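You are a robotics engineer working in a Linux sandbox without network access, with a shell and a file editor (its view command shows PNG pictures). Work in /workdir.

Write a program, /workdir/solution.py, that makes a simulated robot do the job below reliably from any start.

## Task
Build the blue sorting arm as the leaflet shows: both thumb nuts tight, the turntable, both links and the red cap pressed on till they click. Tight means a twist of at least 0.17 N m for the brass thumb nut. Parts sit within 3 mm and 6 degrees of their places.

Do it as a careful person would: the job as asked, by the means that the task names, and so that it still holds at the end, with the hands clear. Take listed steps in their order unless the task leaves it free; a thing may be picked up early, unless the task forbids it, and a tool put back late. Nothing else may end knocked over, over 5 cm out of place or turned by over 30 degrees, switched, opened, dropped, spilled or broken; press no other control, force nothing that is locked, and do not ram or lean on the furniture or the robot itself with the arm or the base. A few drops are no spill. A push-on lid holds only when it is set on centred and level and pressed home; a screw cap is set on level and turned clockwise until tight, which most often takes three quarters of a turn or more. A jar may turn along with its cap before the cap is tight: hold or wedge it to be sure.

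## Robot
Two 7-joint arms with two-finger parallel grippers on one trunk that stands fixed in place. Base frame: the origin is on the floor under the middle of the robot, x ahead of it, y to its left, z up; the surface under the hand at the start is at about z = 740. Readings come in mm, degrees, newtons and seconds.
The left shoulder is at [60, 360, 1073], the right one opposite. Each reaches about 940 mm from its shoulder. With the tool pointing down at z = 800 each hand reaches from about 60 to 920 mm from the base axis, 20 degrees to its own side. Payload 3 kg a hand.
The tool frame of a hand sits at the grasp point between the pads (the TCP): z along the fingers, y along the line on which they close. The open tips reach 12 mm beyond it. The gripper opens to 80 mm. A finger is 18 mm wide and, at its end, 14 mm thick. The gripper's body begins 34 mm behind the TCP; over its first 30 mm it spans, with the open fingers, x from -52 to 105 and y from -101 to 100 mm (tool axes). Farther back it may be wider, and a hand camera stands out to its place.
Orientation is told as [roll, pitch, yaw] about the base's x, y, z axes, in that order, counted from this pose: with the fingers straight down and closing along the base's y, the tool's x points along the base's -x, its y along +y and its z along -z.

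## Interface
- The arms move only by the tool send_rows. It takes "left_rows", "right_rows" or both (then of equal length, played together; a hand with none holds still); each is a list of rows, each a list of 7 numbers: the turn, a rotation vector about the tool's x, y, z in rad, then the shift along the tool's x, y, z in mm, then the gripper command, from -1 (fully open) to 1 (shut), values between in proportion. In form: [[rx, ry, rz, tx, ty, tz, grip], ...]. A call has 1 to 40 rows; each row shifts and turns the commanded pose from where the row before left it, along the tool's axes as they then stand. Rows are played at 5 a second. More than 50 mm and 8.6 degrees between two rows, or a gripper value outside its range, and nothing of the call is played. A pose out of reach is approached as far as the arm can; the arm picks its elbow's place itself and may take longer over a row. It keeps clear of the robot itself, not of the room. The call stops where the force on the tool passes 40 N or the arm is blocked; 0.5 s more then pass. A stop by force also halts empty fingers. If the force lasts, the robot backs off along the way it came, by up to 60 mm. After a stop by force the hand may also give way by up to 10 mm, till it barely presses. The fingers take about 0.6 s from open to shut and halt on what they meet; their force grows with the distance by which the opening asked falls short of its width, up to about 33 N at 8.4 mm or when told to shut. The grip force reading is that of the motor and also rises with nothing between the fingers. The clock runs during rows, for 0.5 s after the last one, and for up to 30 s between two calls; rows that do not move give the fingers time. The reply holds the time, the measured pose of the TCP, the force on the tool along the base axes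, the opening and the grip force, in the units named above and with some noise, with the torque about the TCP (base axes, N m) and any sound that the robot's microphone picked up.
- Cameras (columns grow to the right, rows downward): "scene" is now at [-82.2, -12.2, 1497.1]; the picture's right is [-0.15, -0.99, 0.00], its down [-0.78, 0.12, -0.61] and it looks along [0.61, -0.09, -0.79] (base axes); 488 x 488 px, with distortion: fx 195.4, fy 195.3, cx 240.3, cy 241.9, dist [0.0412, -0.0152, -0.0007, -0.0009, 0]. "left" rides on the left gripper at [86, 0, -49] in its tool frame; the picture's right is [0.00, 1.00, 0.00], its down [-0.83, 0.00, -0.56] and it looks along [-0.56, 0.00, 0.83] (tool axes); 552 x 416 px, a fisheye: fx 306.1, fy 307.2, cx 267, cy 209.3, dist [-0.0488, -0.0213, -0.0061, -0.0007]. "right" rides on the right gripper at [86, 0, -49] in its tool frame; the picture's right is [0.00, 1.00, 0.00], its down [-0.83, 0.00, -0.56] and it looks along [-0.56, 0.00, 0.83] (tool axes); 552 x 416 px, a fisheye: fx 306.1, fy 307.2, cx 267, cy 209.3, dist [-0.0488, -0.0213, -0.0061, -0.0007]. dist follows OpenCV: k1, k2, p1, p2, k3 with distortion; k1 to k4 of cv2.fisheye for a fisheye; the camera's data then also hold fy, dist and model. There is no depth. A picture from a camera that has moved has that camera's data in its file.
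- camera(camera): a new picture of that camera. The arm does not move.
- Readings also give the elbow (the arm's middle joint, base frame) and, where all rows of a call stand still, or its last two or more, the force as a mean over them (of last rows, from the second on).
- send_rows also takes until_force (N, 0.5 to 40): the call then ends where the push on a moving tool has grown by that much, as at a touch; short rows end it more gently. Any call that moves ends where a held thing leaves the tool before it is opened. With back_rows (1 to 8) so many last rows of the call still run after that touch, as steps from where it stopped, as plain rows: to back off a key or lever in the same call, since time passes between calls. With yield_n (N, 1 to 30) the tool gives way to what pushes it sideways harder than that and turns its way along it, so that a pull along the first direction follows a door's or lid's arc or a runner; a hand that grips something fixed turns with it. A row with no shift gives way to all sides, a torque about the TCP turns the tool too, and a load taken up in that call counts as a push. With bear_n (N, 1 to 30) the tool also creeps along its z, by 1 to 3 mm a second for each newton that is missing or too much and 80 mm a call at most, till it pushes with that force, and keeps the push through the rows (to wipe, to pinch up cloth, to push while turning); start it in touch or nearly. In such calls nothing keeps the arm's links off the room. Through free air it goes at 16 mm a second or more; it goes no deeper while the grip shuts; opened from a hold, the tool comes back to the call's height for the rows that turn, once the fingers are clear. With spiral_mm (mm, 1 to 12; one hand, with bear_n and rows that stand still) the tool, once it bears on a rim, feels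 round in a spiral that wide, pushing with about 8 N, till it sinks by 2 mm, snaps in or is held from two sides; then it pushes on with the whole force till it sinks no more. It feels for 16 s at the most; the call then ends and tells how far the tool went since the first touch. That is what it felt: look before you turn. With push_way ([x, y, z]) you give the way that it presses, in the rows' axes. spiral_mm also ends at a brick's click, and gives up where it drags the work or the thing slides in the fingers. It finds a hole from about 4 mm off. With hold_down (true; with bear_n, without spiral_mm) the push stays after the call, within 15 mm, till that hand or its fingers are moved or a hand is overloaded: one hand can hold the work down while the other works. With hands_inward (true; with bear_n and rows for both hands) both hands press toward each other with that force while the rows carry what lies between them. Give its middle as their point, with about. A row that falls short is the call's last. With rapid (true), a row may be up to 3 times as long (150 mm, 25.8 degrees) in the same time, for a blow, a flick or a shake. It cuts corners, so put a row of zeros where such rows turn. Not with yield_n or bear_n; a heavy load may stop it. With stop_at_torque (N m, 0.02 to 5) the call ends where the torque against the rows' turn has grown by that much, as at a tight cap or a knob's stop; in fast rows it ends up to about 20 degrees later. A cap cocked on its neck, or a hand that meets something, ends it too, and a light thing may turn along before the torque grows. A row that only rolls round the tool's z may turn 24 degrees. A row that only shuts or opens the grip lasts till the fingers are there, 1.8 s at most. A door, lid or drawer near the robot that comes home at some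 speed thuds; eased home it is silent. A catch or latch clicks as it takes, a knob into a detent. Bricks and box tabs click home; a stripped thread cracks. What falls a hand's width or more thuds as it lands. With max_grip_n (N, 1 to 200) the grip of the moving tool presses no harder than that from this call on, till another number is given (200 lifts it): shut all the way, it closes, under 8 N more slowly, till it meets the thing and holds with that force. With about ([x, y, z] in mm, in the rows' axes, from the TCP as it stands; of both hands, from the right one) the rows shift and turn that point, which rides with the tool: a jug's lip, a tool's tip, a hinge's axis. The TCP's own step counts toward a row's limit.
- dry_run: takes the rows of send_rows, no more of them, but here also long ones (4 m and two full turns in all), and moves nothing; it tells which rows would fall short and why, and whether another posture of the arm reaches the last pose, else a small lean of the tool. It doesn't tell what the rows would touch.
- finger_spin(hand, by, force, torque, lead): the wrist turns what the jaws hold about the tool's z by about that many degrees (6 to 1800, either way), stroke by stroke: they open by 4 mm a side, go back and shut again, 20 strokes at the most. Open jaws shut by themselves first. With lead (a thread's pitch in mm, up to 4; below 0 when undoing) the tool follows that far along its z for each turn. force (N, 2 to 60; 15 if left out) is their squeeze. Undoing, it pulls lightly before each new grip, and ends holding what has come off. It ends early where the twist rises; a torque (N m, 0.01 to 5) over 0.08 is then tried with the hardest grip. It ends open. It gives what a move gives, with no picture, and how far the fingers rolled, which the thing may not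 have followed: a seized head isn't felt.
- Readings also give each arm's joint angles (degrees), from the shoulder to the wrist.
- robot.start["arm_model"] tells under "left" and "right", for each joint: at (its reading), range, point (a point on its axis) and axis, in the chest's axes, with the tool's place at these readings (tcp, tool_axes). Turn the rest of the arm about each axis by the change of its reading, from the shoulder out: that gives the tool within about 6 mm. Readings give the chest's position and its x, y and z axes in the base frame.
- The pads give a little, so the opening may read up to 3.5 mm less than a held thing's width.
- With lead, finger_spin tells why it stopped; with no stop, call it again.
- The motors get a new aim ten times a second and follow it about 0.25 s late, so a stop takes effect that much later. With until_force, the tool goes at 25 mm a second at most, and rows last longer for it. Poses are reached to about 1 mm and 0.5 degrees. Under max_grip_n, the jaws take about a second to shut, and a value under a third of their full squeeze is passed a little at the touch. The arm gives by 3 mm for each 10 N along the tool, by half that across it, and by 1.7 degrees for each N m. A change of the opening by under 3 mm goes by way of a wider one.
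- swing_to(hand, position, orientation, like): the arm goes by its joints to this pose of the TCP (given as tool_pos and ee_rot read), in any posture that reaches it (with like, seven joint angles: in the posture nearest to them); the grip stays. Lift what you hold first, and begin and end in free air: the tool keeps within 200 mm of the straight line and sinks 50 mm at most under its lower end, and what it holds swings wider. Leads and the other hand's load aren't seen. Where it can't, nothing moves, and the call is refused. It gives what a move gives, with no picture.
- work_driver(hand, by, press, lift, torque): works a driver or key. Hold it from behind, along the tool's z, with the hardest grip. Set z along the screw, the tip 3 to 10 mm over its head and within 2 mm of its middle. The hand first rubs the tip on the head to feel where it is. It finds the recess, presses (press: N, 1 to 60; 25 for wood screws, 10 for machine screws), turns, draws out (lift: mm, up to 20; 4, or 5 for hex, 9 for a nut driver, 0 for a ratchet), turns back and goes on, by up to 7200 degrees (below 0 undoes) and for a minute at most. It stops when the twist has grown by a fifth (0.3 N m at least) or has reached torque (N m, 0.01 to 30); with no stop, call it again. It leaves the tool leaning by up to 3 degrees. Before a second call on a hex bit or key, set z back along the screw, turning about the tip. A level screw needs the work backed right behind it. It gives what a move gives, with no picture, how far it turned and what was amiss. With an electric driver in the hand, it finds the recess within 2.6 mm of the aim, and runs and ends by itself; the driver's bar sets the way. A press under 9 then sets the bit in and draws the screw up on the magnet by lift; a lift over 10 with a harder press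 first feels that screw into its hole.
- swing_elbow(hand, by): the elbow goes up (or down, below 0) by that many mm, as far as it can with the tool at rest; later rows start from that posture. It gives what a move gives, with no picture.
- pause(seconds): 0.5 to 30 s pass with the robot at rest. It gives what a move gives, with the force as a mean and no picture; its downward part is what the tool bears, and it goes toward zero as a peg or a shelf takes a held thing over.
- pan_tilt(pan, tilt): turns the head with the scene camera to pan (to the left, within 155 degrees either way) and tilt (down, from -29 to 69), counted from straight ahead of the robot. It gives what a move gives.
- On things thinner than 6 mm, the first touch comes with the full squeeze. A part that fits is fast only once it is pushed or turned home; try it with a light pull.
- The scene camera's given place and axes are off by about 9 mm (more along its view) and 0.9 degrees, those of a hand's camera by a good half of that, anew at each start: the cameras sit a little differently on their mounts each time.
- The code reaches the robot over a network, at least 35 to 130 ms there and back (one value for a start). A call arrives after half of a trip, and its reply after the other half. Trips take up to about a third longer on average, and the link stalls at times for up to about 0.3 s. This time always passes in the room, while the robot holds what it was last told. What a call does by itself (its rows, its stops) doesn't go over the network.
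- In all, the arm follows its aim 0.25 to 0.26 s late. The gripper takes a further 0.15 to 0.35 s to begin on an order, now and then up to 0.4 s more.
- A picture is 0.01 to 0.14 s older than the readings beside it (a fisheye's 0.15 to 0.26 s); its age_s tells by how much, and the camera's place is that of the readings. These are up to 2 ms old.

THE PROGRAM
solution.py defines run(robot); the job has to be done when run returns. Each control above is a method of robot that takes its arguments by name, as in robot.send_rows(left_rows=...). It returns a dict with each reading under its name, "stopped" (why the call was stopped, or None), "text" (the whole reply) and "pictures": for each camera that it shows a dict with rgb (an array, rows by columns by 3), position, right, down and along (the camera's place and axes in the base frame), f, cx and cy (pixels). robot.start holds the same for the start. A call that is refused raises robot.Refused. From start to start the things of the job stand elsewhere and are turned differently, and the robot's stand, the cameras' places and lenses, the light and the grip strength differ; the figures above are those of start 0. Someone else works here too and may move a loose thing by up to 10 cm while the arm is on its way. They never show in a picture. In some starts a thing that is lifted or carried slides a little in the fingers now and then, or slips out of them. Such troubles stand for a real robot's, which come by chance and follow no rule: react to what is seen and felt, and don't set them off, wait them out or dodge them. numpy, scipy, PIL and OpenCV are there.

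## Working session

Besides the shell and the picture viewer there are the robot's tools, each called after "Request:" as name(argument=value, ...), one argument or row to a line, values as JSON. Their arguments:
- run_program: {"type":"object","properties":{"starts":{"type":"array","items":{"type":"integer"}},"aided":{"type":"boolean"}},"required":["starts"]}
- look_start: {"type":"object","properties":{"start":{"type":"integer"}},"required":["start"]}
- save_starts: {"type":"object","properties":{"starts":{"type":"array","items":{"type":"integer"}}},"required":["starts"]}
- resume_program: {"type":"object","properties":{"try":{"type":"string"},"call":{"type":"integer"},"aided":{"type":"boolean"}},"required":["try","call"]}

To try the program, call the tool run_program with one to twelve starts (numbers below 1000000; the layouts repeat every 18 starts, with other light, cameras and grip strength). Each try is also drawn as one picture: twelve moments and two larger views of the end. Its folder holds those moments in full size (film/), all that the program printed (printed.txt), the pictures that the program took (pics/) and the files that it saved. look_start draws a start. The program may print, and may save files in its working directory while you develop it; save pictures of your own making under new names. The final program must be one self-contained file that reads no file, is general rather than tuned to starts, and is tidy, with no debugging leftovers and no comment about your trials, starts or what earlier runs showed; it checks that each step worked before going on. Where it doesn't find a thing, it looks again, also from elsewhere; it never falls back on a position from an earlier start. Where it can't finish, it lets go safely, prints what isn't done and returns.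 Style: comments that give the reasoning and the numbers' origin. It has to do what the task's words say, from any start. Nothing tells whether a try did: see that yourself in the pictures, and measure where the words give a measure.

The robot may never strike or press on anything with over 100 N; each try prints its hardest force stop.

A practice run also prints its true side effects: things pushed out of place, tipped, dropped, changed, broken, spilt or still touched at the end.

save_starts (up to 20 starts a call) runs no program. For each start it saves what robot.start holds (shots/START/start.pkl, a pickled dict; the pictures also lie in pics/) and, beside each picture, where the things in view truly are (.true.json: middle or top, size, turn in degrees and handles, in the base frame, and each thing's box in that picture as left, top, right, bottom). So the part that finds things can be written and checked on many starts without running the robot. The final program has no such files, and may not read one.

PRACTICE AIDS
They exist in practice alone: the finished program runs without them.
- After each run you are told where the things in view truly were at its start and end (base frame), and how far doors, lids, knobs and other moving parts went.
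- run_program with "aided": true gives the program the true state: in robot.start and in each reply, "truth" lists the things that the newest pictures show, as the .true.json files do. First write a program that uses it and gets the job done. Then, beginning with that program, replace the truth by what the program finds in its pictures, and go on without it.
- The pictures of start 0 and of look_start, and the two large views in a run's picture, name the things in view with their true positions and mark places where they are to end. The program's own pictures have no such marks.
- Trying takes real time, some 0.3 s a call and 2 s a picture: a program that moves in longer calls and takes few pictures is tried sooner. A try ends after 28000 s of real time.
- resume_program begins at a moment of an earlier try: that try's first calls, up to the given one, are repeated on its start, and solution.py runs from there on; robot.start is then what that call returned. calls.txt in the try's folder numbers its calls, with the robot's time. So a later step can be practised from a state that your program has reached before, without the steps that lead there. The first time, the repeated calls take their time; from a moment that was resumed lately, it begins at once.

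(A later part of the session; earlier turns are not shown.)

```bash
cd /workdir && cat src/60_eyes.py src/55_find.py
```

```text
# --------------------------------------------------------------------------------------------
# Looking
# --------------------------------------------------------------------------------------------

ALLOWED = np.array([3.0, 6.0])   # mm and degrees by which a part may be off its place, from the task


def pointing(place, yaw=0, pitch=0):
    """A tool pose with level fingers; a positive pitch lifts the camera."""
    return shift(place) @ spin(Z, yaw) @ spin(Y, pitch) @ POINTING_DOWN


class Eyes:
    """Takes the hand cameras where they see well, and keeps the room's things up to date."""

    def __init__(self, room):
        self.room = room
        self.active = room.arms[0]   # the arm at work; the other is parked
        self.build_views = []        # the latest pictures of the build

    def use(self, arm):
        self.park(self.room.other(arm))
        self.active = arm

    def park(self, arm):
        parking = self.room.parking(arm)
        if not arm.near(parking, 30, 10) and not self.room.travel(arm, parking):
            raise Trouble(f'the {arm.side} hand has no clear way out')

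    def picture(self, arm):
        rgb = arm.robot.camera(camera=arm.side)['pictures'][arm.side]['rgb']
        hands = [Thing(hand_shape(round(a.opening), a is arm), a.pose) for a in self.room.arms]
        return View(rgb, arm.camera, arm.pose, hands)

    def look(self, arm, points, distance, earlier=(), but=None, turned=0):
        """A picture of the points from about that distance, from another side than the earlier views.

        turned: by how much the hand should also be turned from those views.  None if there is no way.
        """
        room, camera, target = self.room, arm.camera, points.mean(0)
        # The fingers fill the lower third of the picture, so the target is put above the middle.
        spots = [apply(camera.mount, reach * camera.rays(camera.centre + pixel))
                 for pixel in ((0, -55), (-100, -40), (100, -40)) for reach in (distance, 1.35 * distance)]
        turns = [pointing(target, yaw, pitch) for yaw in range(-180, 180, 20) for pitch in (-35, -18, 0, 20)]
        tools = np.array([turn @ shift(-spot) for turn in turns for spot in spots])
        joints, spare = arm.chain.solve(tools)
        eyes = (tools @ camera.mount)[:, :3, 3]
        cost = (np.degrees(abs(joints - arm.joints)).sum(1) / 200 + np.maximum(20 - spare, 0) / 20
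                + 3 * np.log(norm(eyes - target)))
        for view in earlier:
            cost += np.maximum(45 - angle(eyes - target, view.eye - target), 0) / 12
            cost += np.maximum(turned - angle(tools[:, :3, 1], view.tool[:3, 1]), 0) / 20
        best = [i for i in np.argsort(cost) if spare[i] > 3]
        for batch in (np.array(best[i:i + 60]) for i in range(0, len(best), 60)):
            batch = batch[room.gaps(arm, tools[batch], joints[batch]) > 14]
            for i in batch:
                blocking = [t for t in room.things(but) if t is not room.board]
                blocking += [Thing(hand_shape(round(arm.opening), True), tools[i])]
                other = room.other(arm)
                blocking += [Thing(hand_shape(round(other.opening), False), other.pose)]
                cost[i] += 6 * hidden(points, eyes[i], blocking).mean()
            for i in sorted(batch, key=lambda i: cost[i])[:5]:
                if room.travel(arm, tools[i]):
                    return self.picture(arm)
        return None

    def close_views(self, points, distance, but=None, count=2, earlier=()):
        """The earlier pictures and some more of the points, all from different sides, by the arm that is better placed."""
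        def effort(arm):
            return abs(norm(points.mean(0) - arm.chain.shoulder) - 500) - 120 * (arm is self.active)

        views, count = [*earlier], len(earlier) + count
        for arm in sorted(self.room.arms, key=effort):
            self.use(arm)
            while len(views) < count and (view := self.look(arm, points, distance, views, but)):
                views.append(view)
            if len(views) == count:
                return views
        raise Trouble('there is no place to look from')

    def overviews(self, arm, places):
        """Pictures from high above the places, with the camera lifted so as to look nearly straight down."""
        self.use(arm)
        views = []
        for x, y in places:
            poses = [pointing((x - back, y, TABLE + 310), 0, pitch) for back, pitch in ((0, 15), (50, 0), (110, -15))]
            if any(self.room.travel(arm, pose) for pose in poses):
                views.append(self.picture(arm))
        return views

    def sweep(self, arm):
        """Overviews of the arm's half of the board and the table beside it."""
        side = np.sign(arm.chain.shoulder[1])
        return self.overviews(arm, apply(self.room.base.pose, [(-40, 330 * side, 0), (0, 60 * side, 0)])[:, :2])

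    def survey(self):
        """Find the base, calibrate both cameras on it, and find the parts."""
        room, views = self.room, []
        for thing in (room.base, *room.parts):
            thing.pose = None
        for arm in room.arms[::-1]:
            side = np.sign(arm.chain.shoulder[1])
            for place in ((560, 200 * side), (500, 0), (660, 60 * side), (450, 400 * side)):
                if room.base.pose is None:
                    views = self.overviews(arm, [place])
                    room.base.pose = seek_base(views) if views else None
        if room.base.pose is None:
            raise Trouble('the base is not to be found')
        self.follow_base()
        room.leaflet.pose = seek_leaflet(views, room.board.pose)
        close = []
        for arm in room.arms[::-1]:
            views += self.sweep(arm)
            # Views with the hand turned different ways tell the mount's error from the base's place.
            own = []
            while len(own) < 4 and (view := self.look(arm, room.base.marks + Z, 200, own, room.base, 60)):
                own.append(view)
            close += own
        cameras = [arm.camera for arm in room.arms]
        fit([room.base], views + close, [], (10, 10, 0.3, 0.1, 0.1, 3), (24, 18, 14, 10, 8, 6, 4, 3, 2, 2, 2),
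            cameras=cameras)
        if any(agreement(room.base, [v for v in views + close if v.camera is c], [])[0] < 0.6 for c in cameras):
            raise Trouble('the cameras do not agree on the base')
        self.follow_base()
        room.leaflet.pose = seek_leaflet(views, room.board.pose)
        self.build_views = close[-2:]

        racked = [part for part in room.parts if part.rack is not None]
        for part in racked:
            part.pose = room.board.pose @ part.rack
        for part in racked:
            if refine(part, nearest_views(views + close, part.middle, 4), room.things(part), (3, 3, 1, 3, 3, 3)) < 0.5:
                part.pose = None
        doubtful = []
        for part in sorted(room.lost(), key=lambda p: (p.kind.colour == 'steel', -p.shape.radius)):
            _, share, part.pose = self.candidates(part, views + close, room.board.middle, 520)[0]
            if part.pose is not None and share < 0.7:
                doubtful.append(part)
        for part in doubtful:
            self.measure(part)
        self.find_lost()

    def follow_base(self):
        self.room.board.pose = self.room.racks.pose = self.room.base.pose

    def candidates(self, part, views, middle, reach, floor=None):
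        """Poses that the views suggest for a part, as search gives them, the best first."""
        room, known, found = self.room, self.room.things(part), [(-math.inf, 0, None)]
        for place in patches(part.kind, views, known, room.board.pose, middle, reach, floor or TABLE + MAT):
            if not any(share > 0.65 and norm(apply(pose, part.shape.middle) - place) < part.shape.radius
                       for _, share, pose in found):
                found.append(search(part.kind, views, known, place, floor or room.floor(place)))
        return sorted(found, key=lambda f: -f[0])

    def find_lost(self):
        """Look for each lost part where it was last seen, then all over the table."""
        room, wide = self.room, []
        for part in room.lost():
            last = part.last_seen
            if last is not None:
                spot = np.array([*last[:2], TABLE + 20])
                views = self.close_views(spot + 40 * np.vstack([np.eye(3, 3), -np.eye(2, 3)]), 230, count=3)
                self.recheck(views)
                # A part that fell over the build may have come to rest on top of it.
                floors = [None] + [TABLE + h for h in (55, 85, 115) if norm(spot - room.base.middle) < 170]
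                found = sorted((f for floor in floors for f in self.candidates(part, views, spot, 200, floor)),
                               key=lambda f: -f[0])
                if self.confirm(part, found):
                    continue
            wide = wide or [view for arm in room.arms for view in self.sweep(arm)]
            part.missing = not self.confirm(part, self.candidates(part, wide, room.board.middle, 600))

    def confirm(self, part, candidates):
        for _, share, pose in candidates[:3]:
            if share > 0.35:
                part.pose = pose
                if self.measure(part):
                    return True
        return False

    def measure(self, part):
        """Take two close pictures of a loose part and fit its pose; False, and the part lost, if it isn't there."""
        room, kind, start = self.room, part.kind, part.pose
        views = self.close_views(part.marks, 130 + part.shape.radius, part)
        known, place, floor = room.things(part), part.middle, max(part.bottom, TABLE)
        if part.rack is not None:
            racked = room.board.pose @ part.rack
            if np.less(apart(kind.nearest(start, racked), racked, kind.centre), (6, 12)).all():
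                part.pose = racked
                if refine(part, views, known, (2, 2, 0.3, 1.5, 1.5, 2), racked) > 0.55:
                    return True
        part.pose = start
        refine(part, views, known, FREE, start)
        share, length = agreement(part, views, known)
        found = [search(kind, views, known, place, floor if floor > TABLE + 25 else room.floor(place))]
        if plausible(kind, part.pose, views, known):
            found.append((merit(share, length), share, part.pose))
        _, share, pose = max(found, key=lambda f: f[0])
        if share < 0.5:
            part.lose(place)
            return False
        # A part that is all but at rest on the floor is taken to be so, unless the pictures object.
        part.pose = kind.levelled(pose)
        part.pose = shift(0, 0, room.floor(part.middle) - part.bottom) @ part.pose
        if np.greater(apart(kind.nearest(part.pose, pose), pose, kind.centre), (3, 9)).any() \
                or refine(part, views, known, (3, 3, 0.05, 0.05, 0.05, 5)) < share - 0.04:
            part.pose = pose
        part.pose, part.missing = kind.rolled(part.pose), False
        return True

    def shown(self, part, views):
        """The share of a known part's edges that the views show about where it should be, and their length."""
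        trial, known = Thing(part.shape, part.pose), self.room.things(part)
        fit([trial], views, known, (3, 3, 0.7, 1.5, 1.5, 4), (4, 3, 2))
        return agreement(trial, views, known, 1.5)

    def check(self, view, part):
        """Just before a grip: are the part and its loose neighbours still where they were measured?"""
        room, measured = self.room, part.pose
        for other in room.parts:
            if other.pose is not None and not other.fitted and norm(other.middle - part.middle) < 170 \
                    and view.sees(other.marks).mean() > 0.7:
                share, length = self.shown(other, [view])
                if length > 60 and share < 0.35 and (other.kind.colour == 'steel' or colour_share(
                        other.kind, other.pose, [view], room.things(other)) < 0.4):
                    other.lose()
        if room.lost():
            raise Trouble(f'the {room.lost()[0].name} is not where it was')
        trial = Thing(part.shape, measured)
        share = refine(trial, [view], room.things(part), (3, 3, 0.3, 0.5, 0.5, 5))
        distance, turn = apart(part.kind.nearest(trial.pose, measured), measured, part.kind.centre)
        if share < 0.4 or distance > 2.5 or turn > 5:
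            raise Trouble('it has moved since it was measured')

    def recheck(self, views):
        """A part that only rests in its place can be knocked out by later work: verify any that the views miss."""
        for part in self.room.parts:
            if part.fitted and not part.fast:
                share, length = self.shown(part, views)
                if length > 200 and share < 0.45:
                    self.verify(part)

    def measure_build(self, views):
        """Fit the base and all that is on it as one body, since the board slides under some 14 N."""
        room, built = self.room, self.room.built()
        others, before = [t for t in room.things() if t not in built], [t.pose for t in built]
        found = []
        for play, reaches in ((2, (4, 3, 2, 2)), (12, (24, 16, 10, 6, 4, 3, 2, 2))):
            if not found or found[0][0] < 0.55:
                for thing, pose in zip(built, before):
                    thing.pose = pose
                fit(built, views, others, (play, play, 0.1, 0.05, 0.05, play / 3), reaches)
                found.append((agreement(room.base, views, built[1:] + others)[0] - play / 200, [t.pose for t in built]))
        for thing, pose in zip(built, max(found, key=lambda f: f[0])[1]):
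            thing.pose = pose
        if apart(room.base.pose, before[0])[0] > 3:
            for part in room.parts:
                if part in others and part.bottom > TABLE + MAT / 2:
                    part.pose = room.base.pose @ inv(before[0]) @ part.pose
        self.follow_base()

    def measure_mates(self, part, views):
        for mate in part.mates:
            fit([mate], views, self.room.things(mate), (1, 1, 0.3, 1, 1, 1), (3, 2, 2))

    def measure_hold(self, arm):
        """See how the part sits in the fingers; where it has slid, the other hand's camera looks too."""
        room, part, gripped = self.room, arm.part, arm.pose @ arm.hold
        views, known = [self.picture(arm)], room.things()
        part.pose = gripped
        share = refine(part, views, known, (1.5, 0.3, 1.5, 1, 3, 1), arm.pose)
        distance, turn = apart(part.kind.nearest(part.pose, gripped), gripped, part.kind.centre)
        if share < 0.5 or distance > 2 or turn > 3:
            other = room.other(arm)
            second = self.look(other, part.marks, 170 + part.shape.radius)
            self.park(other)
            views += [second] if second else []
            # It can only have turned between the pads and sunk along them; the less, the likelier.
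            closing, spread, found = arm.pose[:3, 1], (8, 0.5, 8, 2, 15, 2), []
            for turn, sunk in itertools.product((0, -13, 13, -26, 26, -42, 42), (0, 8, 16, 24)):
                trial = Thing(part.shape, shift(sunk * (closing * closing[2] - Z))
                              @ spin(closing, turn, arm.pose[:3, 3]) @ gripped)
                fit([trial], views, known, spread, (10, 7, 5, 3, 2), arm.pose)
                found.append((agreement(trial, views, known)[0] - abs(turn) / 500 - sunk / 200, trial))
            trials = [trial for _, trial in sorted(found, key=lambda f: -f[0])[:3]]
            found = [(refine(t, views, known, spread, arm.pose, 5) - np.dot(apart(t.pose, gripped, part.kind.centre),
                                                                            (1 / 250, 1 / 600)), t.pose) for t in trials]
            share, part.pose = max(found, key=lambda f: f[0])
        if share < 0.4:
            part.pose = gripped
        arm.hold = inv(arm.pose) @ part.pose
        views[0].hands.append(Thing(part.shape, part.pose))
        return views[0]

    def verify(self, part, raised=0):
        """Look whether a part sits in its place, or so many mm above it; one that doesn't counts as loose again."""
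        room, views = self.room, []
        part.fitted = False
        for leeway in (1, part.leeway):
            views = self.build_views = self.close_views(part.marks, 140 + part.shape.radius, part, earlier=views)
            self.measure_build(views)
            self.measure_mates(part, views)
            part.pose = goal = room.goal(part, raised)
            seen = refine(part, views, room.things(part), (2.5, 2.5, 2.5, 3, 3, 3), goal) > 0.45
            part.pose = part.kind.nearest(part.pose, goal)
            if seen and (room.off_goal(part, raised) < leeway * ALLOWED).all():
                part.fitted = True
                return True
        if not seen:
            part.lose(apply(goal, part.shape.middle))
        return False
# --------------------------------------------------------------------------------------------
# Finding a part whose place is not known
# --------------------------------------------------------------------------------------------

FREE = (12, 12, 12, 15, 15, 15)   # spread for the fit of a part that may lie anyhow


def plan_view(layer, views, known, middle, reach, height):
    """A level grid of 4 mm cells round a point, and for each cell the mean of what layer(view) shows there."""
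    steps = np.arange(-reach, reach, 4.0)
    grid = np.dstack([*np.meshgrid(middle[0] + steps, middle[1] + steps), np.full((len(steps),) * 2, height)])
    hits, looks = np.zeros((2, *grid.shape[:2]), np.float32)
    for view in views:
        pixels = view.project(grid).astype(np.float32)
        free = ~view.covered(known)
        weight = view.camera.covers(pixels) * (300 / norm(grid - view.eye)) ** 2
        hits += weight * cv2.remap(np.float32(free * layer(view)), pixels, None, cv2.INTER_LINEAR)
        looks += weight * (cv2.remap(np.float32(free), pixels, None, cv2.INTER_LINEAR) + 0.3)
    return grid, hits / (looks + 0.02)


def peaks(heat, spacing, count, least):
    """Cells (row, column) with the highest values, down to a fifth of the best."""
    least = max(least, 0.2 * heat.max())
    for _ in range(count):
        row, column = np.unravel_index(np.argmax(heat), heat.shape)
        if heat[row, column] >= least:
            yield row, column
            cv2.circle(heat, (int(column), int(row)), round(spacing), 0, -1)


def patches(kind, views, known, board, middle, reach, floor):
    """The places within reach of a point where the views show the part's colour, the strongest first."""
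    grid, shares = plan_view(lambda view: view.tint(kind.colour), views, known, middle, reach, floor + 9)
    # The table ends some 40 mm before the board, and the dark floor beyond must not outweigh a black part.
    local = apply(inv(board), grid) - BOARD.middle
    shares[(abs(local[..., 0] - 20) > 240) | (abs(local[..., 1]) > 520)] *= 0.25
    size = min(kind.shape.radius, 45) / 4
    return [grid[cell] for cell in peaks(cv2.GaussianBlur(shares, (0, 0), 0.4 * size), size, 7, 0.04)]


def seek_base(views):
    """The base's pose, or None.  All round its plate the picture steps down in red, to the bluish board."""
    grid, red = plan_view(lambda view: view.image[..., 0], views, [], (600, 0), 560, TABLE + MAT + 8)
    level = cv2.GaussianBlur(np.log(red + 10), (0, 0), 1)
    slopes = np.dstack(np.gradient(level)[::-1]) * (cv2.erode(red, np.ones((7, 7))) > 30)[..., None]
    plate = BASE.bodies[0].corners
    length, width = np.ptp(plate, axis=0)[:2]
    yaws = range(0, 180, 4)
    scores = np.zeros((len(yaws), *red.shape), np.float32)
    for (i, yaw), side in itertools.product(enumerate(yaws), range(4)):
        out, along = spin(Z, yaw + 90 * side)[:2, :2].T
        depth, span = (width, length) if side % 2 else (length, width)
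        steps = np.pad(np.clip(-slopes @ out / 0.025, -1, 1), 40)
        for column, row in np.round((out * depth / 2 + along * span * np.linspace(-0.45, 0.45, 10)[:, None]) / 4).astype(int):
            scores[i] += steps[40 + row:, 40 + column:][:len(red), :len(red)] / 40
    found = [(0.65, None)]
    for row, column in peaks(scores.max(0), 8, 4, 0.3):
        for over in (0, 180):
            turn = spin(Z, yaws[scores[:, row, column].argmax()] + over)
            base = Thing(BASE, shift(*grid[row, column, :2], TABLE + MAT) @ turn @ shift(-plate.mean(0) * (1, 1, 0)))
            fit([base], views, [], (20, 20, 10, 1, 1, 10), (14, 10, 8, 6, 4, 3, 2, 2))
            found.append((agreement(base, views, [], 1.5)[0], base.pose))
    pose = max(found, key=lambda f: f[0])[1]
    return None if pose is None else shift(*pose[:2, 3], TABLE + MAT) @ spin(Z, bearing(pose[:3, 0]))


def seek_leaflet(views, board):
    """The leaflet's pose: its foot is the first long edge behind the board.  Unseen, it is taken to be right there."""
    feet = np.array([[board @ shift(x, 0, -MAT) @ spin(Z, yaw) for yaw in np.arange(-15, 15.1, 0.75)]
                     for x in np.arange(BOARD.high[0] + 16, 300, 2)])
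    points = moved(feet, np.linspace(-150, 150, 40)[:, None] * Y)
    hits, looks = np.zeros((2, *feet.shape[:2]))
    for view in views:
        pixels = view.project(points.reshape(len(points), -1, 3)).astype(np.float32)
        seen = view.camera.covers(pixels) * cv2.remap(np.float32(~view.covered([])), pixels, None, cv2.INTER_NEAREST)
        clear = seen * cv2.remap(np.max(view.edge_maps(), 0), pixels, None, cv2.INTER_LINEAR)
        hits, looks = (total + v.reshape(points.shape[:3]).sum(2) for total, v in ((hits, clear), (looks, seen)))
    scores = hits / (looks + 10)
    row = np.argmax(scores.max(1) > max(0.75 * scores.max(), 0.3))
    foot = feet[row, scores[row].argmax() if row else 20]
    trials = [Thing(LEAFLET, foot @ shift(0, y, 0) @ LEAFLET_LEAN) for y in range(-60, 61, 3)]
    return shift(-2 * foot[:3, 0]) @ max(trials, key=lambda trial: agreement(trial, views, [], 2.0)[0]).pose


def guesses(kind, view, known, place, floor, count=6):
    """Poses near a place that suit one picture best: all the part's lies, slid over maps of its edges."""
    shape = kind.shape
    poses, leans = kind.lies
    poses = poses.copy()
    heights = floor + moved(poses, kind.centre[None])[:, 0, 2]
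    poses[:, :3, 3] += np.c_[np.tile(place[:2], (len(poses), 1)), np.full(len(poses), floor)]
    ways, lines, counts = shape.aspects
    toward = (view.eye - moved(poses, shape.middle[None])) @ poses[:, :3, :3]
    aspect = np.argmax(toward[:, 0] @ ways.T, 1)
    pixels = view.project(moved(poses, lines[aspect, :, :3]))
    along = view.project(moved(poses, lines[aspect, :, :3] + 0.1 * lines[aspect, :, 3:])) - pixels
    layers = np.round(np.arctan2(along[..., 0], -along[..., 1]) * 8 / math.pi).astype(int) % 8
    pixels = np.concatenate([pixels, view.project(moved(poses, kind.marrow))], 1)
    layers = np.c_[layers, np.full((len(poses), len(kind.marrow)), 8)]

    # Yaws are 10 degrees apart, so an edge may be off by a twelfth of the radius: the maps are spread by that.
    stride = max(2, round(shape.radius / 12 * view.camera.focal[0] / norm(place - view.eye)))
    maps = [cv2.blur(cv2.dilate(m, np.ones((stride + 1 | 1,) * 2)), (stride | 1,) * 2) for m in view.edge_maps()]
    maps = np.array(maps + [view.tint(kind.colour) | (kind.colour == 'steel')], np.float32)
    maps[:, view.covered(known) | ~view.camera.covers(np.dstack(np.mgrid[:maps.shape[1], :maps.shape[2]][::-1]))] = 0.3
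    slides = stride * np.array(list(itertools.product(range(-7, 8), repeat=2)))
    maps = np.pad(maps, ((0, 0), *[(14 * stride,) * 2] * 2), constant_values=0.3)
    pixels = np.clip(pixels.round().astype(int), -7 * stride, view.camera.size - 1 + 7 * stride) + 14 * stride
    index = (layers * maps.shape[1] + pixels[..., 1]) * maps.shape[2] + pixels[..., 0]
    weights = np.r_[np.full(64, 1 / 64), np.full(len(kind.marrow), 0.5 / len(kind.marrow))]
    scores = np.array([maps.ravel()[index + row * maps.shape[2] + column] @ weights for column, row in slides])
    merit = (scores.max(0) - 0.75) * (counts[aspect] / counts.mean()) ** 0.5 - leans / 1000

    found = []
    for i in np.argsort(-merit)[:300]:
        centre = apply(poses[i], kind.centre)
        pose = shift(view.at_height(view.project(centre) + slides[scores[:, i].argmax()], heights[i]) - centre) @ poses[i]
        if all(np.greater(apart(kind.nearest(pose, other), other, kind.centre), (8, 22)).any() for other in found):
            found.append(pose)
            if len(found) == count:
                break
    return found


def colour_share(kind, pose, views, known):
    """The share of a part's visible pixels that have its colour."""
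    points, hits, count = apply(pose, kind.marrow), 0, 1e-6
    for view in views:
        columns, rows = view.project(points[view.sees(points, known)]).round().astype(int).T
        hits, count = hits + view.tint(kind.colour)[rows, columns].sum(), count + len(rows)
    return hits / count


def plausible(kind, pose, views, known):
    """Whether a part at that pose would have its colour in the pictures and something to lie on."""
    points = apply(pose, kind.shape.cloud)
    bottom = points[:, 2].min()
    borne = bottom < TABLE + 25 or cKDTree(points).query(
        np.vstack([apply(t.pose, t.shape.cloud) for t in known]), distance_upper_bound=8)[0].min() < 8
    return borne and bottom > TABLE - 4 and (kind.colour == 'steel' or colour_share(kind, pose, views, known) > 0.4)


def nearest_views(views, place, count):
    return sorted((v for v in views if v.sees(place[None])[0]), key=lambda v: norm(v.eye - place))[:count]


def search(kind, views, known, place, floor):
    """The pose near a place that suits the views best, as (merit, share of shown edges, pose)."""
    views = nearest_views(views, place, 3)
    found = []
    for view in views[:2]:
        reach = np.clip(kind.shape.radius / 5 * view.camera.focal[0] / norm(view.eye - place), 4, 12)
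        for pose in guesses(kind, view, known, place, floor):
            trial = Thing(kind.shape, pose)
            fit([trial], views, known, FREE, np.geomspace(reach, 2, 7).round())
            found.append((merit(*agreement(trial, views, known)), trial))
    best = (-math.inf, 0, None)
    for _, trial in sorted(found, key=lambda f: -f[0])[:3]:
        refine(trial, views, known, FREE, trial.pose)
        share, length = agreement(trial, views, known)
        if merit(share, length) > best[0] and plausible(kind, trial.pose, views, known):
            best = merit(share, length), share, trial.pose
    return best
```

```bash
cd /workdir && cat dev/log.py dev/mock.py dev/p1.py dev/p3.py dev/brief.py dev/ed.py build.sh
```

```text
# ---- dev tail: logging and saving of views
import pickle, time, os, traceback, builtins
LOG = open('log.txt', 'w')
CLOCK = [0.0]; TRUTH = [None]
np.set_printoptions(suppress=True, linewidth=200, precision=1)
def log(*a):
    builtins.print(f'[{CLOCK[0]:6.1f}]', *a, file=LOG, flush=True)
def print(*a):
    log('PRINT', *a); builtins.print(*a)
def p6(T):
    return None if T is None else np.r_[T[:3, 3], Rotation.from_matrix(T[:3, :3]).as_euler('xyz', degrees=True)].round(1)
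def d6(T):
    return untwist(T) * np.repeat([1, 180 / math.pi], 3)
SHOTS = []
class Tap:
    def __init__(s, r): s.r = r; s.start = r.start; s.Refused = r.Refused; s.last = None; s.n = 0
    def __getattr__(s, k):
        f = getattr(s.r, k)
        def g(**kw):
            s.n += 1
            out = f(**kw)
            if k == 'camera': s.last = out
            CLOCK[0] = out.get('clock', CLOCK[0])
            if out.get('truth'): TRUTH[0] = out['truth']
            side = kw.get('hand') or ('left' if 'left_rows' in kw else 'right')
            opts = {a: b for a, b in kw.items() if a in ('until_force', 'bear_n', 'spiral_mm', 'yield_n', 'by')}
            if k != 'dry_run' and k != 'camera' and (out.get('stopped') or out.get('heard') or 'bear_n' in opts or 'by' in opts):
                log(f'      #{s.n}', opts, np.array(out[side + '_tool_pos']), 'F', np.array(out[side + '_force']), 'o', out[side + '_opening'],
                    str(out.get('stopped') or '').replace('the force on the tool changed by as much as was asked', 'touch')[:70].split(';')[0], 'HEARD ' + str(out['heard']) if out.get('heard') else '',
                    out.get('fingers rolled', ''))
            if k == 'dry_run' and 'every row' not in out['text']: log('      dry', out['text'][:150])
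            return out
        return g
WORDS = {'large servo': 'large servo', 'clamp plate': 'clamp', 'thumb nut': 'nut', 'turntable': 'turntable', 'side plate': 'side', 'small servo': 'small', 'bridge': 'bridge', 'link': 'link', 'electromagnet': 'electro', 'wooden head': 'head', 'forearm': 'forearm', 'red cap': 'cap'}
def true(part, pose=None):
    pose = part.pose if pose is None else pose
    ts = [t for t in TRUTH[0] or [] if WORDS[part.kind.name] in t['name']]
    if not ts or pose is None: return ''
    m = apply(pose, part.shape.middle); t = min(ts, key=lambda t: norm(m - t['centre']))
    return f"err {m - t['centre']} tilt {angle(pose[:3, 2], Z):.0f}/{t['tilt']} yaw {bearing(pose[:3, 0]):.0f}/{t['yaw'] + 90:.0f}"
def wrap(cls, name, before=None, after=None):
    f = getattr(cls, name)
    def g(self, *a, **k):
        if before: before(self, *a, **k)
        out = f(self, *a, **k)
        if after: after(out, self, *a, **k)
        return out
    setattr(cls, name, g)
def shot(v, self, arm):
    r = arm.robot.last; v.number = len(SHOTS)
    SHOTS.append(dict(side=arm.side, call=arm.robot.n, tool=arm.pose, given=arm.camera.given, mount=arm.camera.mount, truth=r.get('truth'), tag=traceback.extract_stack()[-3].name + '/' + traceback.extract_stack()[-5].name,
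                      pic={k: x for k, x in r['pictures'][arm.side].items() if k != 'rgb'}, arms=[(a.opening, a.pose) for a in self.room.arms], holds=[a.part and a.hold for a in self.room.arms],
                      poses=[t.pose for t in (self.room.base, self.room.board, self.room.racks, self.room.leaflet, *self.room.parts)]))
    pickle.dump(SHOTS, open('shots.pkl', 'wb'))
wrap(Eyes, 'picture', None, shot)
SHARES = []
_refine = refine
def refine(*a, **k):
    SHARES.append(_refine(*a, **k)); return SHARES[-1]
def surveyed(out, self):
    log('base', p6(self.room.base.pose), 'leaflet', p6(inv(self.room.base.pose) @ self.room.leaflet.pose))
    for p in self.room.parts:
        if p.rack is None or p.pose is None or p.kind is FOREARM: log('  ', p.name, p6(p.pose))
wrap(Eyes, 'survey', None, surveyed)
wrap(Eyes, 'measure', None, lambda out, s, p: log(f'  measure v{len(SHOTS) - 1}', p.name, out, f'{SHARES[-1]:.2f}', p6(p.pose), true(p)))
wrap(Eyes, 'verify', None, lambda out, s, p, raised=0: log(f'  verify v{len(SHOTS) - 1}', out, f'{SHARES[-1]:.2f}', p.pose is not None and d6(inv(s.room.base.pose @ p.place) @ p.pose), true(p), 'base', p6(s.room.base.pose)[[0, 1, 5]]))
H = [None]
wrap(Eyes, 'measure_hold', lambda s, a: H.__setitem__(0, a.hold), lambda out, s, a: log(f'  hold v{len(SHOTS) - 1}', f'{SHARES[-1]:.2f}', 'change', np.r_[apply(a.hold, a.part.kind.centre) - apply(H[0], a.part.kind.centre), d6(a.hold @ inv(H[0]))[3:]], true(a.part)))
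wrap(Eyes, 'find_lost', lambda s: s.room.lost() and log('  find', [(p.name, p.last_seen) for p in s.room.lost()]))
wrap(Job, 'build', lambda s, p: log('==', p.name))
wrap(Job, 'take', lambda s, a, p, tool, pose, w: log('  take', a.side, 'w', w, 'tcp', (inv(pose) @ tool)[:3, 3], 'tilt %.0f yaw %.0f' % (angle(tool[:3, 2], -Z), bearing(-tool[:3, 0]))),
     lambda out, s, a, p, tool, pose, w: log('  taken o', a.opening, 'miss', d6(a.hold @ inv(inv(tool) @ pose))))
S = [None]
def seat0(s, a, entry, home): S[0] = home; log('  seat at', p6(home), 'tilt %.0f' % angle(a.pose[:3, 2], -Z))
wrap(Job, 'seat', seat0, lambda out, s, a, entry, home: log('  seated', out, 'click' if a.clicked else '', d6(inv(home) @ a.pose @ a.hold)))
_play = Arm.play
def play(self, poses, **options):
    _play(self, poses, **options)
    d = apart(self.pose, self.aim)
    if not options and (d[0] > 8 or d[1] > 4) and len(poses) < 40: log('      lag', self.side, len(poses), np.round(d, 1), np.degrees(self.joints).round())
Arm.play = play
_run = run
def run(robot):
    try: _run(Tap(robot))
    except Exception:
        log(traceback.format_exc()); builtins.print(traceback.format_exc()[-600:])
    log('end, cpu', round(time.process_time()), 'pictures', len(SHOTS))
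"""kinematic mock: runs the whole job with perfect vision. python3 mock.py N.."""
from p1 import *
import sol,traceback
np.set_printoptions(suppress=True,linewidth=200,precision=0)
class Refused(Exception): pass
class Mock:
    Refused=Refused
    def __init__(s,n):
        s.start=Fake(n).start; s.arms={k:Arm(s,k) for k in('left','right')}; s.t=0; s.swings=0; s.calls=0; s.grip=None; s.q3=0; s.heard=None; s.spins=0
    def reply(s,stopped=None):
        s.calls+=1; r=dict(stopped=stopped,heard=s.heard,text='')
        for k,a in s.arms.items():
            r.update({k+'_tool_pos':a.pose[:3,3],k+'_ee_rot':Rotation.from_matrix((a.pose@POINTING_DOWN)[:3,:3]).as_euler('xyz',degrees=True),k+'_joint angles':np.degrees(a.joints),k+'_force':[0,0,0],k+'_ft_torque':[0,0,0],k+'_opening':a.opening})
        return r
    def path(s,kw):
        k='left' if 'left_rows' in kw else 'right'; a=s.arms[k]; rows=np.array(kw[k+'_rows']); assert len(rows)<=40
        P=[a.pose]
        for r in rows: P+=between(P[-1],P[-1]@twist(np.r_[r[3:6],r[:3]]),15,4)
        q=a.joints; Q=[]; c=a.chain
        for p in P:
            for _ in range(2): q=np.clip(c.follow([p],q)[0],c.middle-c.span,c.middle+c.span)
            Q.append(q)
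        Q=np.array(Q)
        return a,rows,np.array(P),Q,norm(c.miss(np.array(P),c.place(Q)[2])).max()<.03
    def dry_run(s,**kw): s.calls+=1; return dict(text='every row is in reach' if s.path(kw)[4] else 'no')
    def send_rows(s,**kw):
        a,rows,P,Q,ok=s.path(kw); assert norm(rows[:,3:6]).max()<=50 and np.degrees(norm(rows[:,:3])).max()<=8.6
        if not ok: print('      OUT OF REACH',traceback.extract_stack()[-5].name,np.degrees(Q[-1]))
        a.pose,a.joints=P[-1],Q[-1]; s.q3=max(s.q3,np.degrees(abs(Q[:,2]).max())); s.t+=.5+.2*len(rows)
        a.opening=max((1-rows[-1,6])*40,s.grip-.5 if s.grip and rows[-1,6]>.99 else 0)
        s.heard='snap' if 'press' in [f.name for f in traceback.extract_stack()] else None
        return s.reply()
    def swing_to(s,hand,position,orientation,like):
        a=s.arms[hand]; a.pose=frame(Rotation.from_euler('xyz',orientation,degrees=True).as_matrix(),position)@POINTING_DOWN
        s.t+=.6+abs(like-np.degrees(a.joints)).max()/40; a.joints=np.radians(like); s.swings+=1; return s.reply()
    def finger_spin(s,**kw): s.spins+=1; return s.reply('torque asked for' if s.spins%3==0 else None)
def job_for(n,room0):
    r=Mock(n); job=Job(r); room=job.room
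    for a,b in zip((room.base,room.board,room.racks,room.leaflet,*room.parts),(room0.base,room0.board,room0.racks,room0.leaflet,*room0.parts)):
        a.pose=b.pose; a.fitted=getattr(b,'fitted',False)
    return r,job
Eyes.picture=lambda s,arm: (setattr(arm.robot,'pics',getattr(arm.robot,'pics',0)+1),View(np.full((40,200,3),100,np.uint8),arm.camera,arm.pose,[]))[1]
sol.fit=lambda *a,**k:None; sol.refine=lambda *a,**k:.8; sol.agreement=lambda *a,**k:(.8,500)
def measure(s,p):
    s.close_views(p.marks,130+p.shape.radius,p)
    if not hasattr(p,'seen'): p.seen=1
    elif p.bottom<TABLE+MAT+25 and s.room.off_goal(p)[0]>10 and not(p.rack is not None and apart(p.pose,s.room.board.pose@p.rack)[0]<3):
        p.pose=p.kind.levelled(p.pose); p.pose=p.kind.rolled(shift(0,0,s.room.floor(p.middle)-p.bottom)@p.pose)
    return True
Eyes.measure=measure
_take=Job.take
def take(s,arm,p,tool,pose,w): arm.robot.grip=w; _take(s,arm,p,tool,pose,w)
Job.take=take
def lower(s,arm,pose): arm.glide(pose@inv(arm.hold))
Job.lower=lower
def succeeds(what,action,*a):
    try: action(*a)
    except Trouble as e: print('   ',what,e); return False
    return True
sol.succeeds=succeeds
if __name__=='__main__':
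  for n in map(int,sys.argv[1:]):
    r,job=job_for(n,setup(n)); t0=time.time(); e=job.eyes
    for arm in job.room.arms[::-1]:
        e.sweep(arm); own=[]
        while len(own)<4 and (v:=e.look(arm,job.room.base.marks+Z,200,own,job.room.base,60)): own.append(v)
        if len(own)<4: print('    calib views',len(own))
    job.build(); job.finish()
    print('layout',n,'left',[p.name for p in job.room.parts if not p.fitted],'t %.0f calls %d pics %d swings %d q3 %.0f cpu %.0f'%(r.t,r.calls,r.pics,r.swings,r.q3,time.time()-t0),flush=True)
"""plan every part of every layout from the true poses"""
from fake import *
import sys,time,glob
KIND={'large servo':SERVO,'blue bridge':BRIDGE,'round electromagnet':MAGNET,'wooden magnet head':HEAD,'blue forearm':FOREARM,'brass thumb nut':NUT,'blue turntable':TURNTABLE,'red end cap':CAP}
def truth(n):
    T={}
    for f in glob.glob(f'/workdir/shots/{n}/pics/*.true.json'):
        d=json.load(open(f))
        for t in (d['things'] if isinstance(d,dict) else d): T[(t['name'],tuple(np.round(np.array(t['centre'])/6)))]=t
    return list(T.values())
def setup(n):
    room=mkroom(n); B=room.base.pose
    for p in room.parts:
        if p.rack is not None: p.pose=B@p.rack
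    done=set()
    for t in truth(n):
        k=KIND.get(t['name'])
        if not k: continue
        ps=[p for p in room.parts if p.kind is k and id(p) not in done]
        if not ps or (k is NUT and any(id(p) in done and p.kind is k and norm(p.middle-t['centre'])<8 for p in room.parts)): continue
        p=ps[0]; done.add(id(p))
        if k is FOREARM and t['tilt']==0: continue
        yaw=t['yaw'] if 'yaw' in t else t['turn']
        if k is FOREARM: pose=spin(Z,yaw+90)@k.rests[0]
        else:
            pose=spin(Z,yaw+90)
            if t['tilt']>80: pose=pose@spin(X,t['tilt'])
            elif t['tilt']:
                l=apply(inv(B),t['centre'])-BOARD.middle; out=np.array([np.sign(l[0]),0,0]) if abs(l[0])-165>abs(l[1])-340 else np.array([0,np.sign(l[1]),0])
                pose=spin(np.cross(Z,out),t['tilt'])@pose
        p.pose=shift(t['centre']-apply(pose,k.shape.middle))@pose
        if t['tilt'] in (0,180) or t['tilt']>80 or k is FOREARM: p.pose=shift(0,0,room.floor(p.middle)-p.bottom)@p.pose
        p.pose=k.rolled(p.pose)
    return room
if __name__=='__main__':
  for n in map(int,sys.argv[1:]):
    room=setup(n); pl=Planner(room); print('layout',n,[p.name for p in room.lost()])
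    for p in room.parts:
        for hop in range(3):
            t0=time.time(); plan=pl.next_carry(p)
            if not plan: print('  ',p.name,'NO PLAN',round(time.time()-t0,1)); break
            arm,tool_,pose,w,berth=plan; g=inv(pose)@tool_
            arm.part,arm.hold,arm.held_width=p,inv(g),w-.5; h=pl.held(arm,[berth]); arm.part=None
            print(f'   {p.name:17s}{arm.side:5s} w{w:.0f} tcp',np.round(g[:3,3],1),'tilt %d->%d'%(angle(tool_[:3,2],-Z),angle((h[1]@g)[:3,2],-Z)),'' if berth.final else f'STOPOVER {np.round(h[1][:3,3])} steep {p.kind.steepness(h[1]):.0f}',f't={time.time()-t0:.1f}')
            if berth.final: break
            p.pose=p.kind.levelled(h[1]); p.pose=shift(0,0,749-p.bottom)@p.pose
        p.pose=room.goal(p); p.fitted=True
"""planner on random drop poses: python3 p3.py seed count"""
from p1 import *
np.set_printoptions(suppress=True,linewidth=200,precision=0)
def scenario(rng):
    n=int(rng.integers(18)); room=setup(n); k=int(rng.integers(len(room.parts))); B=room.base.pose
    for p in room.parts[:k]: p.pose=room.goal(p); p.fitted=True
    p=room.parts[k]
    for _ in range(300):
        r=int(rng.integers(len(p.kind.rests)))
        where=p.place[:3,3]+rng.normal(size=3)*55 if rng.random()<.6 else np.array([rng.uniform(-230,130),rng.uniform(-340,340),0])
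        pose=shift(*apply(B,where)[:2],0)@spin(Z,rng.uniform(0,360))@p.kind.rests[r]
        pts=apply(pose,p.shape.corners); low=pts[pts[:,2]<1]
        fl=room.floor(pose[:3,3])
        if max(room.floor(q) for q in low[::max(1,len(low)//8)])>fl: continue
        pose=shift(0,0,fl)@pose; old=p.pose; p.pose=pose
        c=apply(pose,p.shape.cloud); o=room.cloud(c,10,p); o=o[o[:,2]>fl+1]
        if len(o) and cKDTree(o).query(c)[0].min()<2: p.pose=old; continue
        if any(t.shape.inside(apply(inv(t.pose),c+Z*.6)).any() for t in room.things(p)): p.pose=old; continue
        return n,room,p,r
def play(room,p):
    pl=Planner(room); out=[]
    for hop in range(5):
        plan=pl.next_carry(p)
        if not plan:
            d=hasattr(pl,'drag') and pl.drag(p)
            if not d: return out+['NOPLAN']
            p.pose=shift(d[2])@p.pose; p.pose=shift(0,0,room.floor(p.middle)-p.bottom)@p.pose; out.append('drag'); continue
        arm,tool_,pose,w,berth=plan; g=inv(pose)@tool_
        arm.part,arm.hold,arm.held_width=p,inv(g),w-.5; h=pl.held(arm,[berth]); arm.part=None
        if berth.final: return out+['home']
        out.append('stop%.0f'%p.kind.steepness(h[1]))
        p.pose=p.kind.levelled(h[1]); p.pose=shift(0,0,749-p.bottom)@p.pose
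    return out+['LOOP']
if __name__=='__main__':
    seeds=map(int,sys.argv[2:]) if sys.argv[1]=='s' else range(int(sys.argv[1]),int(sys.argv[2]))
    for seed in seeds:
        sc=scenario(np.random.default_rng(seed))
        if not sc: continue
        n,room,p,r=sc; t0=time.time(); at=apply(inv(room.base.pose),p.middle); st=p.kind.steepness(p.pose)
        print(seed,'L',n,p.name,'rest',r,'steep %.0f'%st,at,play(room,p),'%.0fs'%(time.time()-t0),flush=True)
"""short report of a batch: python3 dev/brief.py 020"""
import sys,glob,re
for d in sorted(glob.glob(f'/workdir/runs/{sys.argv[1]}_*'),key=lambda d:int(d.split('start')[1])):
    L=open(d+'/log.txt').read().splitlines(); n=int(d.split('start')[1])
    snaps=sum('HEARD snap' in l for l in L); tq=sum('torque asked' in l for l in L)
    print(f'--- {n} (layout {n%18}) snaps {snaps} tight {tq} spirals {sum("spiral_mm" in l for l in L)} unseated {sum("seated False" in l for l in L)} lag {sum(" lag " in l for l in L)}',re.sub(' +',' ',L[-1]))
    last=None
    for l in L:
        if 'PRINT' in l or 'Error' in l or ('HEARD' in l and 'snap' not in l) or 'find [' in l:
            t=re.sub(' +',' ',l).replace('PRINT ','').replace('array','')[:150]
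            if t.split(']',1)[-1]!=last: print('   ',t)
            last=t.split(']',1)[-1]
def sub(f, old, new):
    f='/workdir/src/'+f if '/' not in f else f
    s = open(f).read()
    assert s.count(old) == 1, (f, old, s.count(old))
    open(f, 'w').write(s.replace(old, new))
def cut(f, a, b, new):
    f='/workdir/src/'+f if '/' not in f else f
    s = open(f).read(); assert s.count(a)==1,(f,a,s.count(a)); i = s.index(a); j = s.index(b, i) if b else len(s)
    open(f, 'w').write(s[:i] + new + s[j:])
#!/bin/sh
# ./build.sh [extra dev files]  -> solution.py (and dev/sol.py for offline use)
cd /workdir
python3 - "$@" <<'P'
import glob,sys
body='\n\n\n'.join(open(f).read().strip('\n') for f in sorted(glob.glob('src/*.py')))+'\n'
open('dev/sol.py','w').write(body)
open('solution.py','w').write(body+''.join('\n\n'+open(f).read() for f in sys.argv[1:]))
P
python3 -m py_compile solution.py
```

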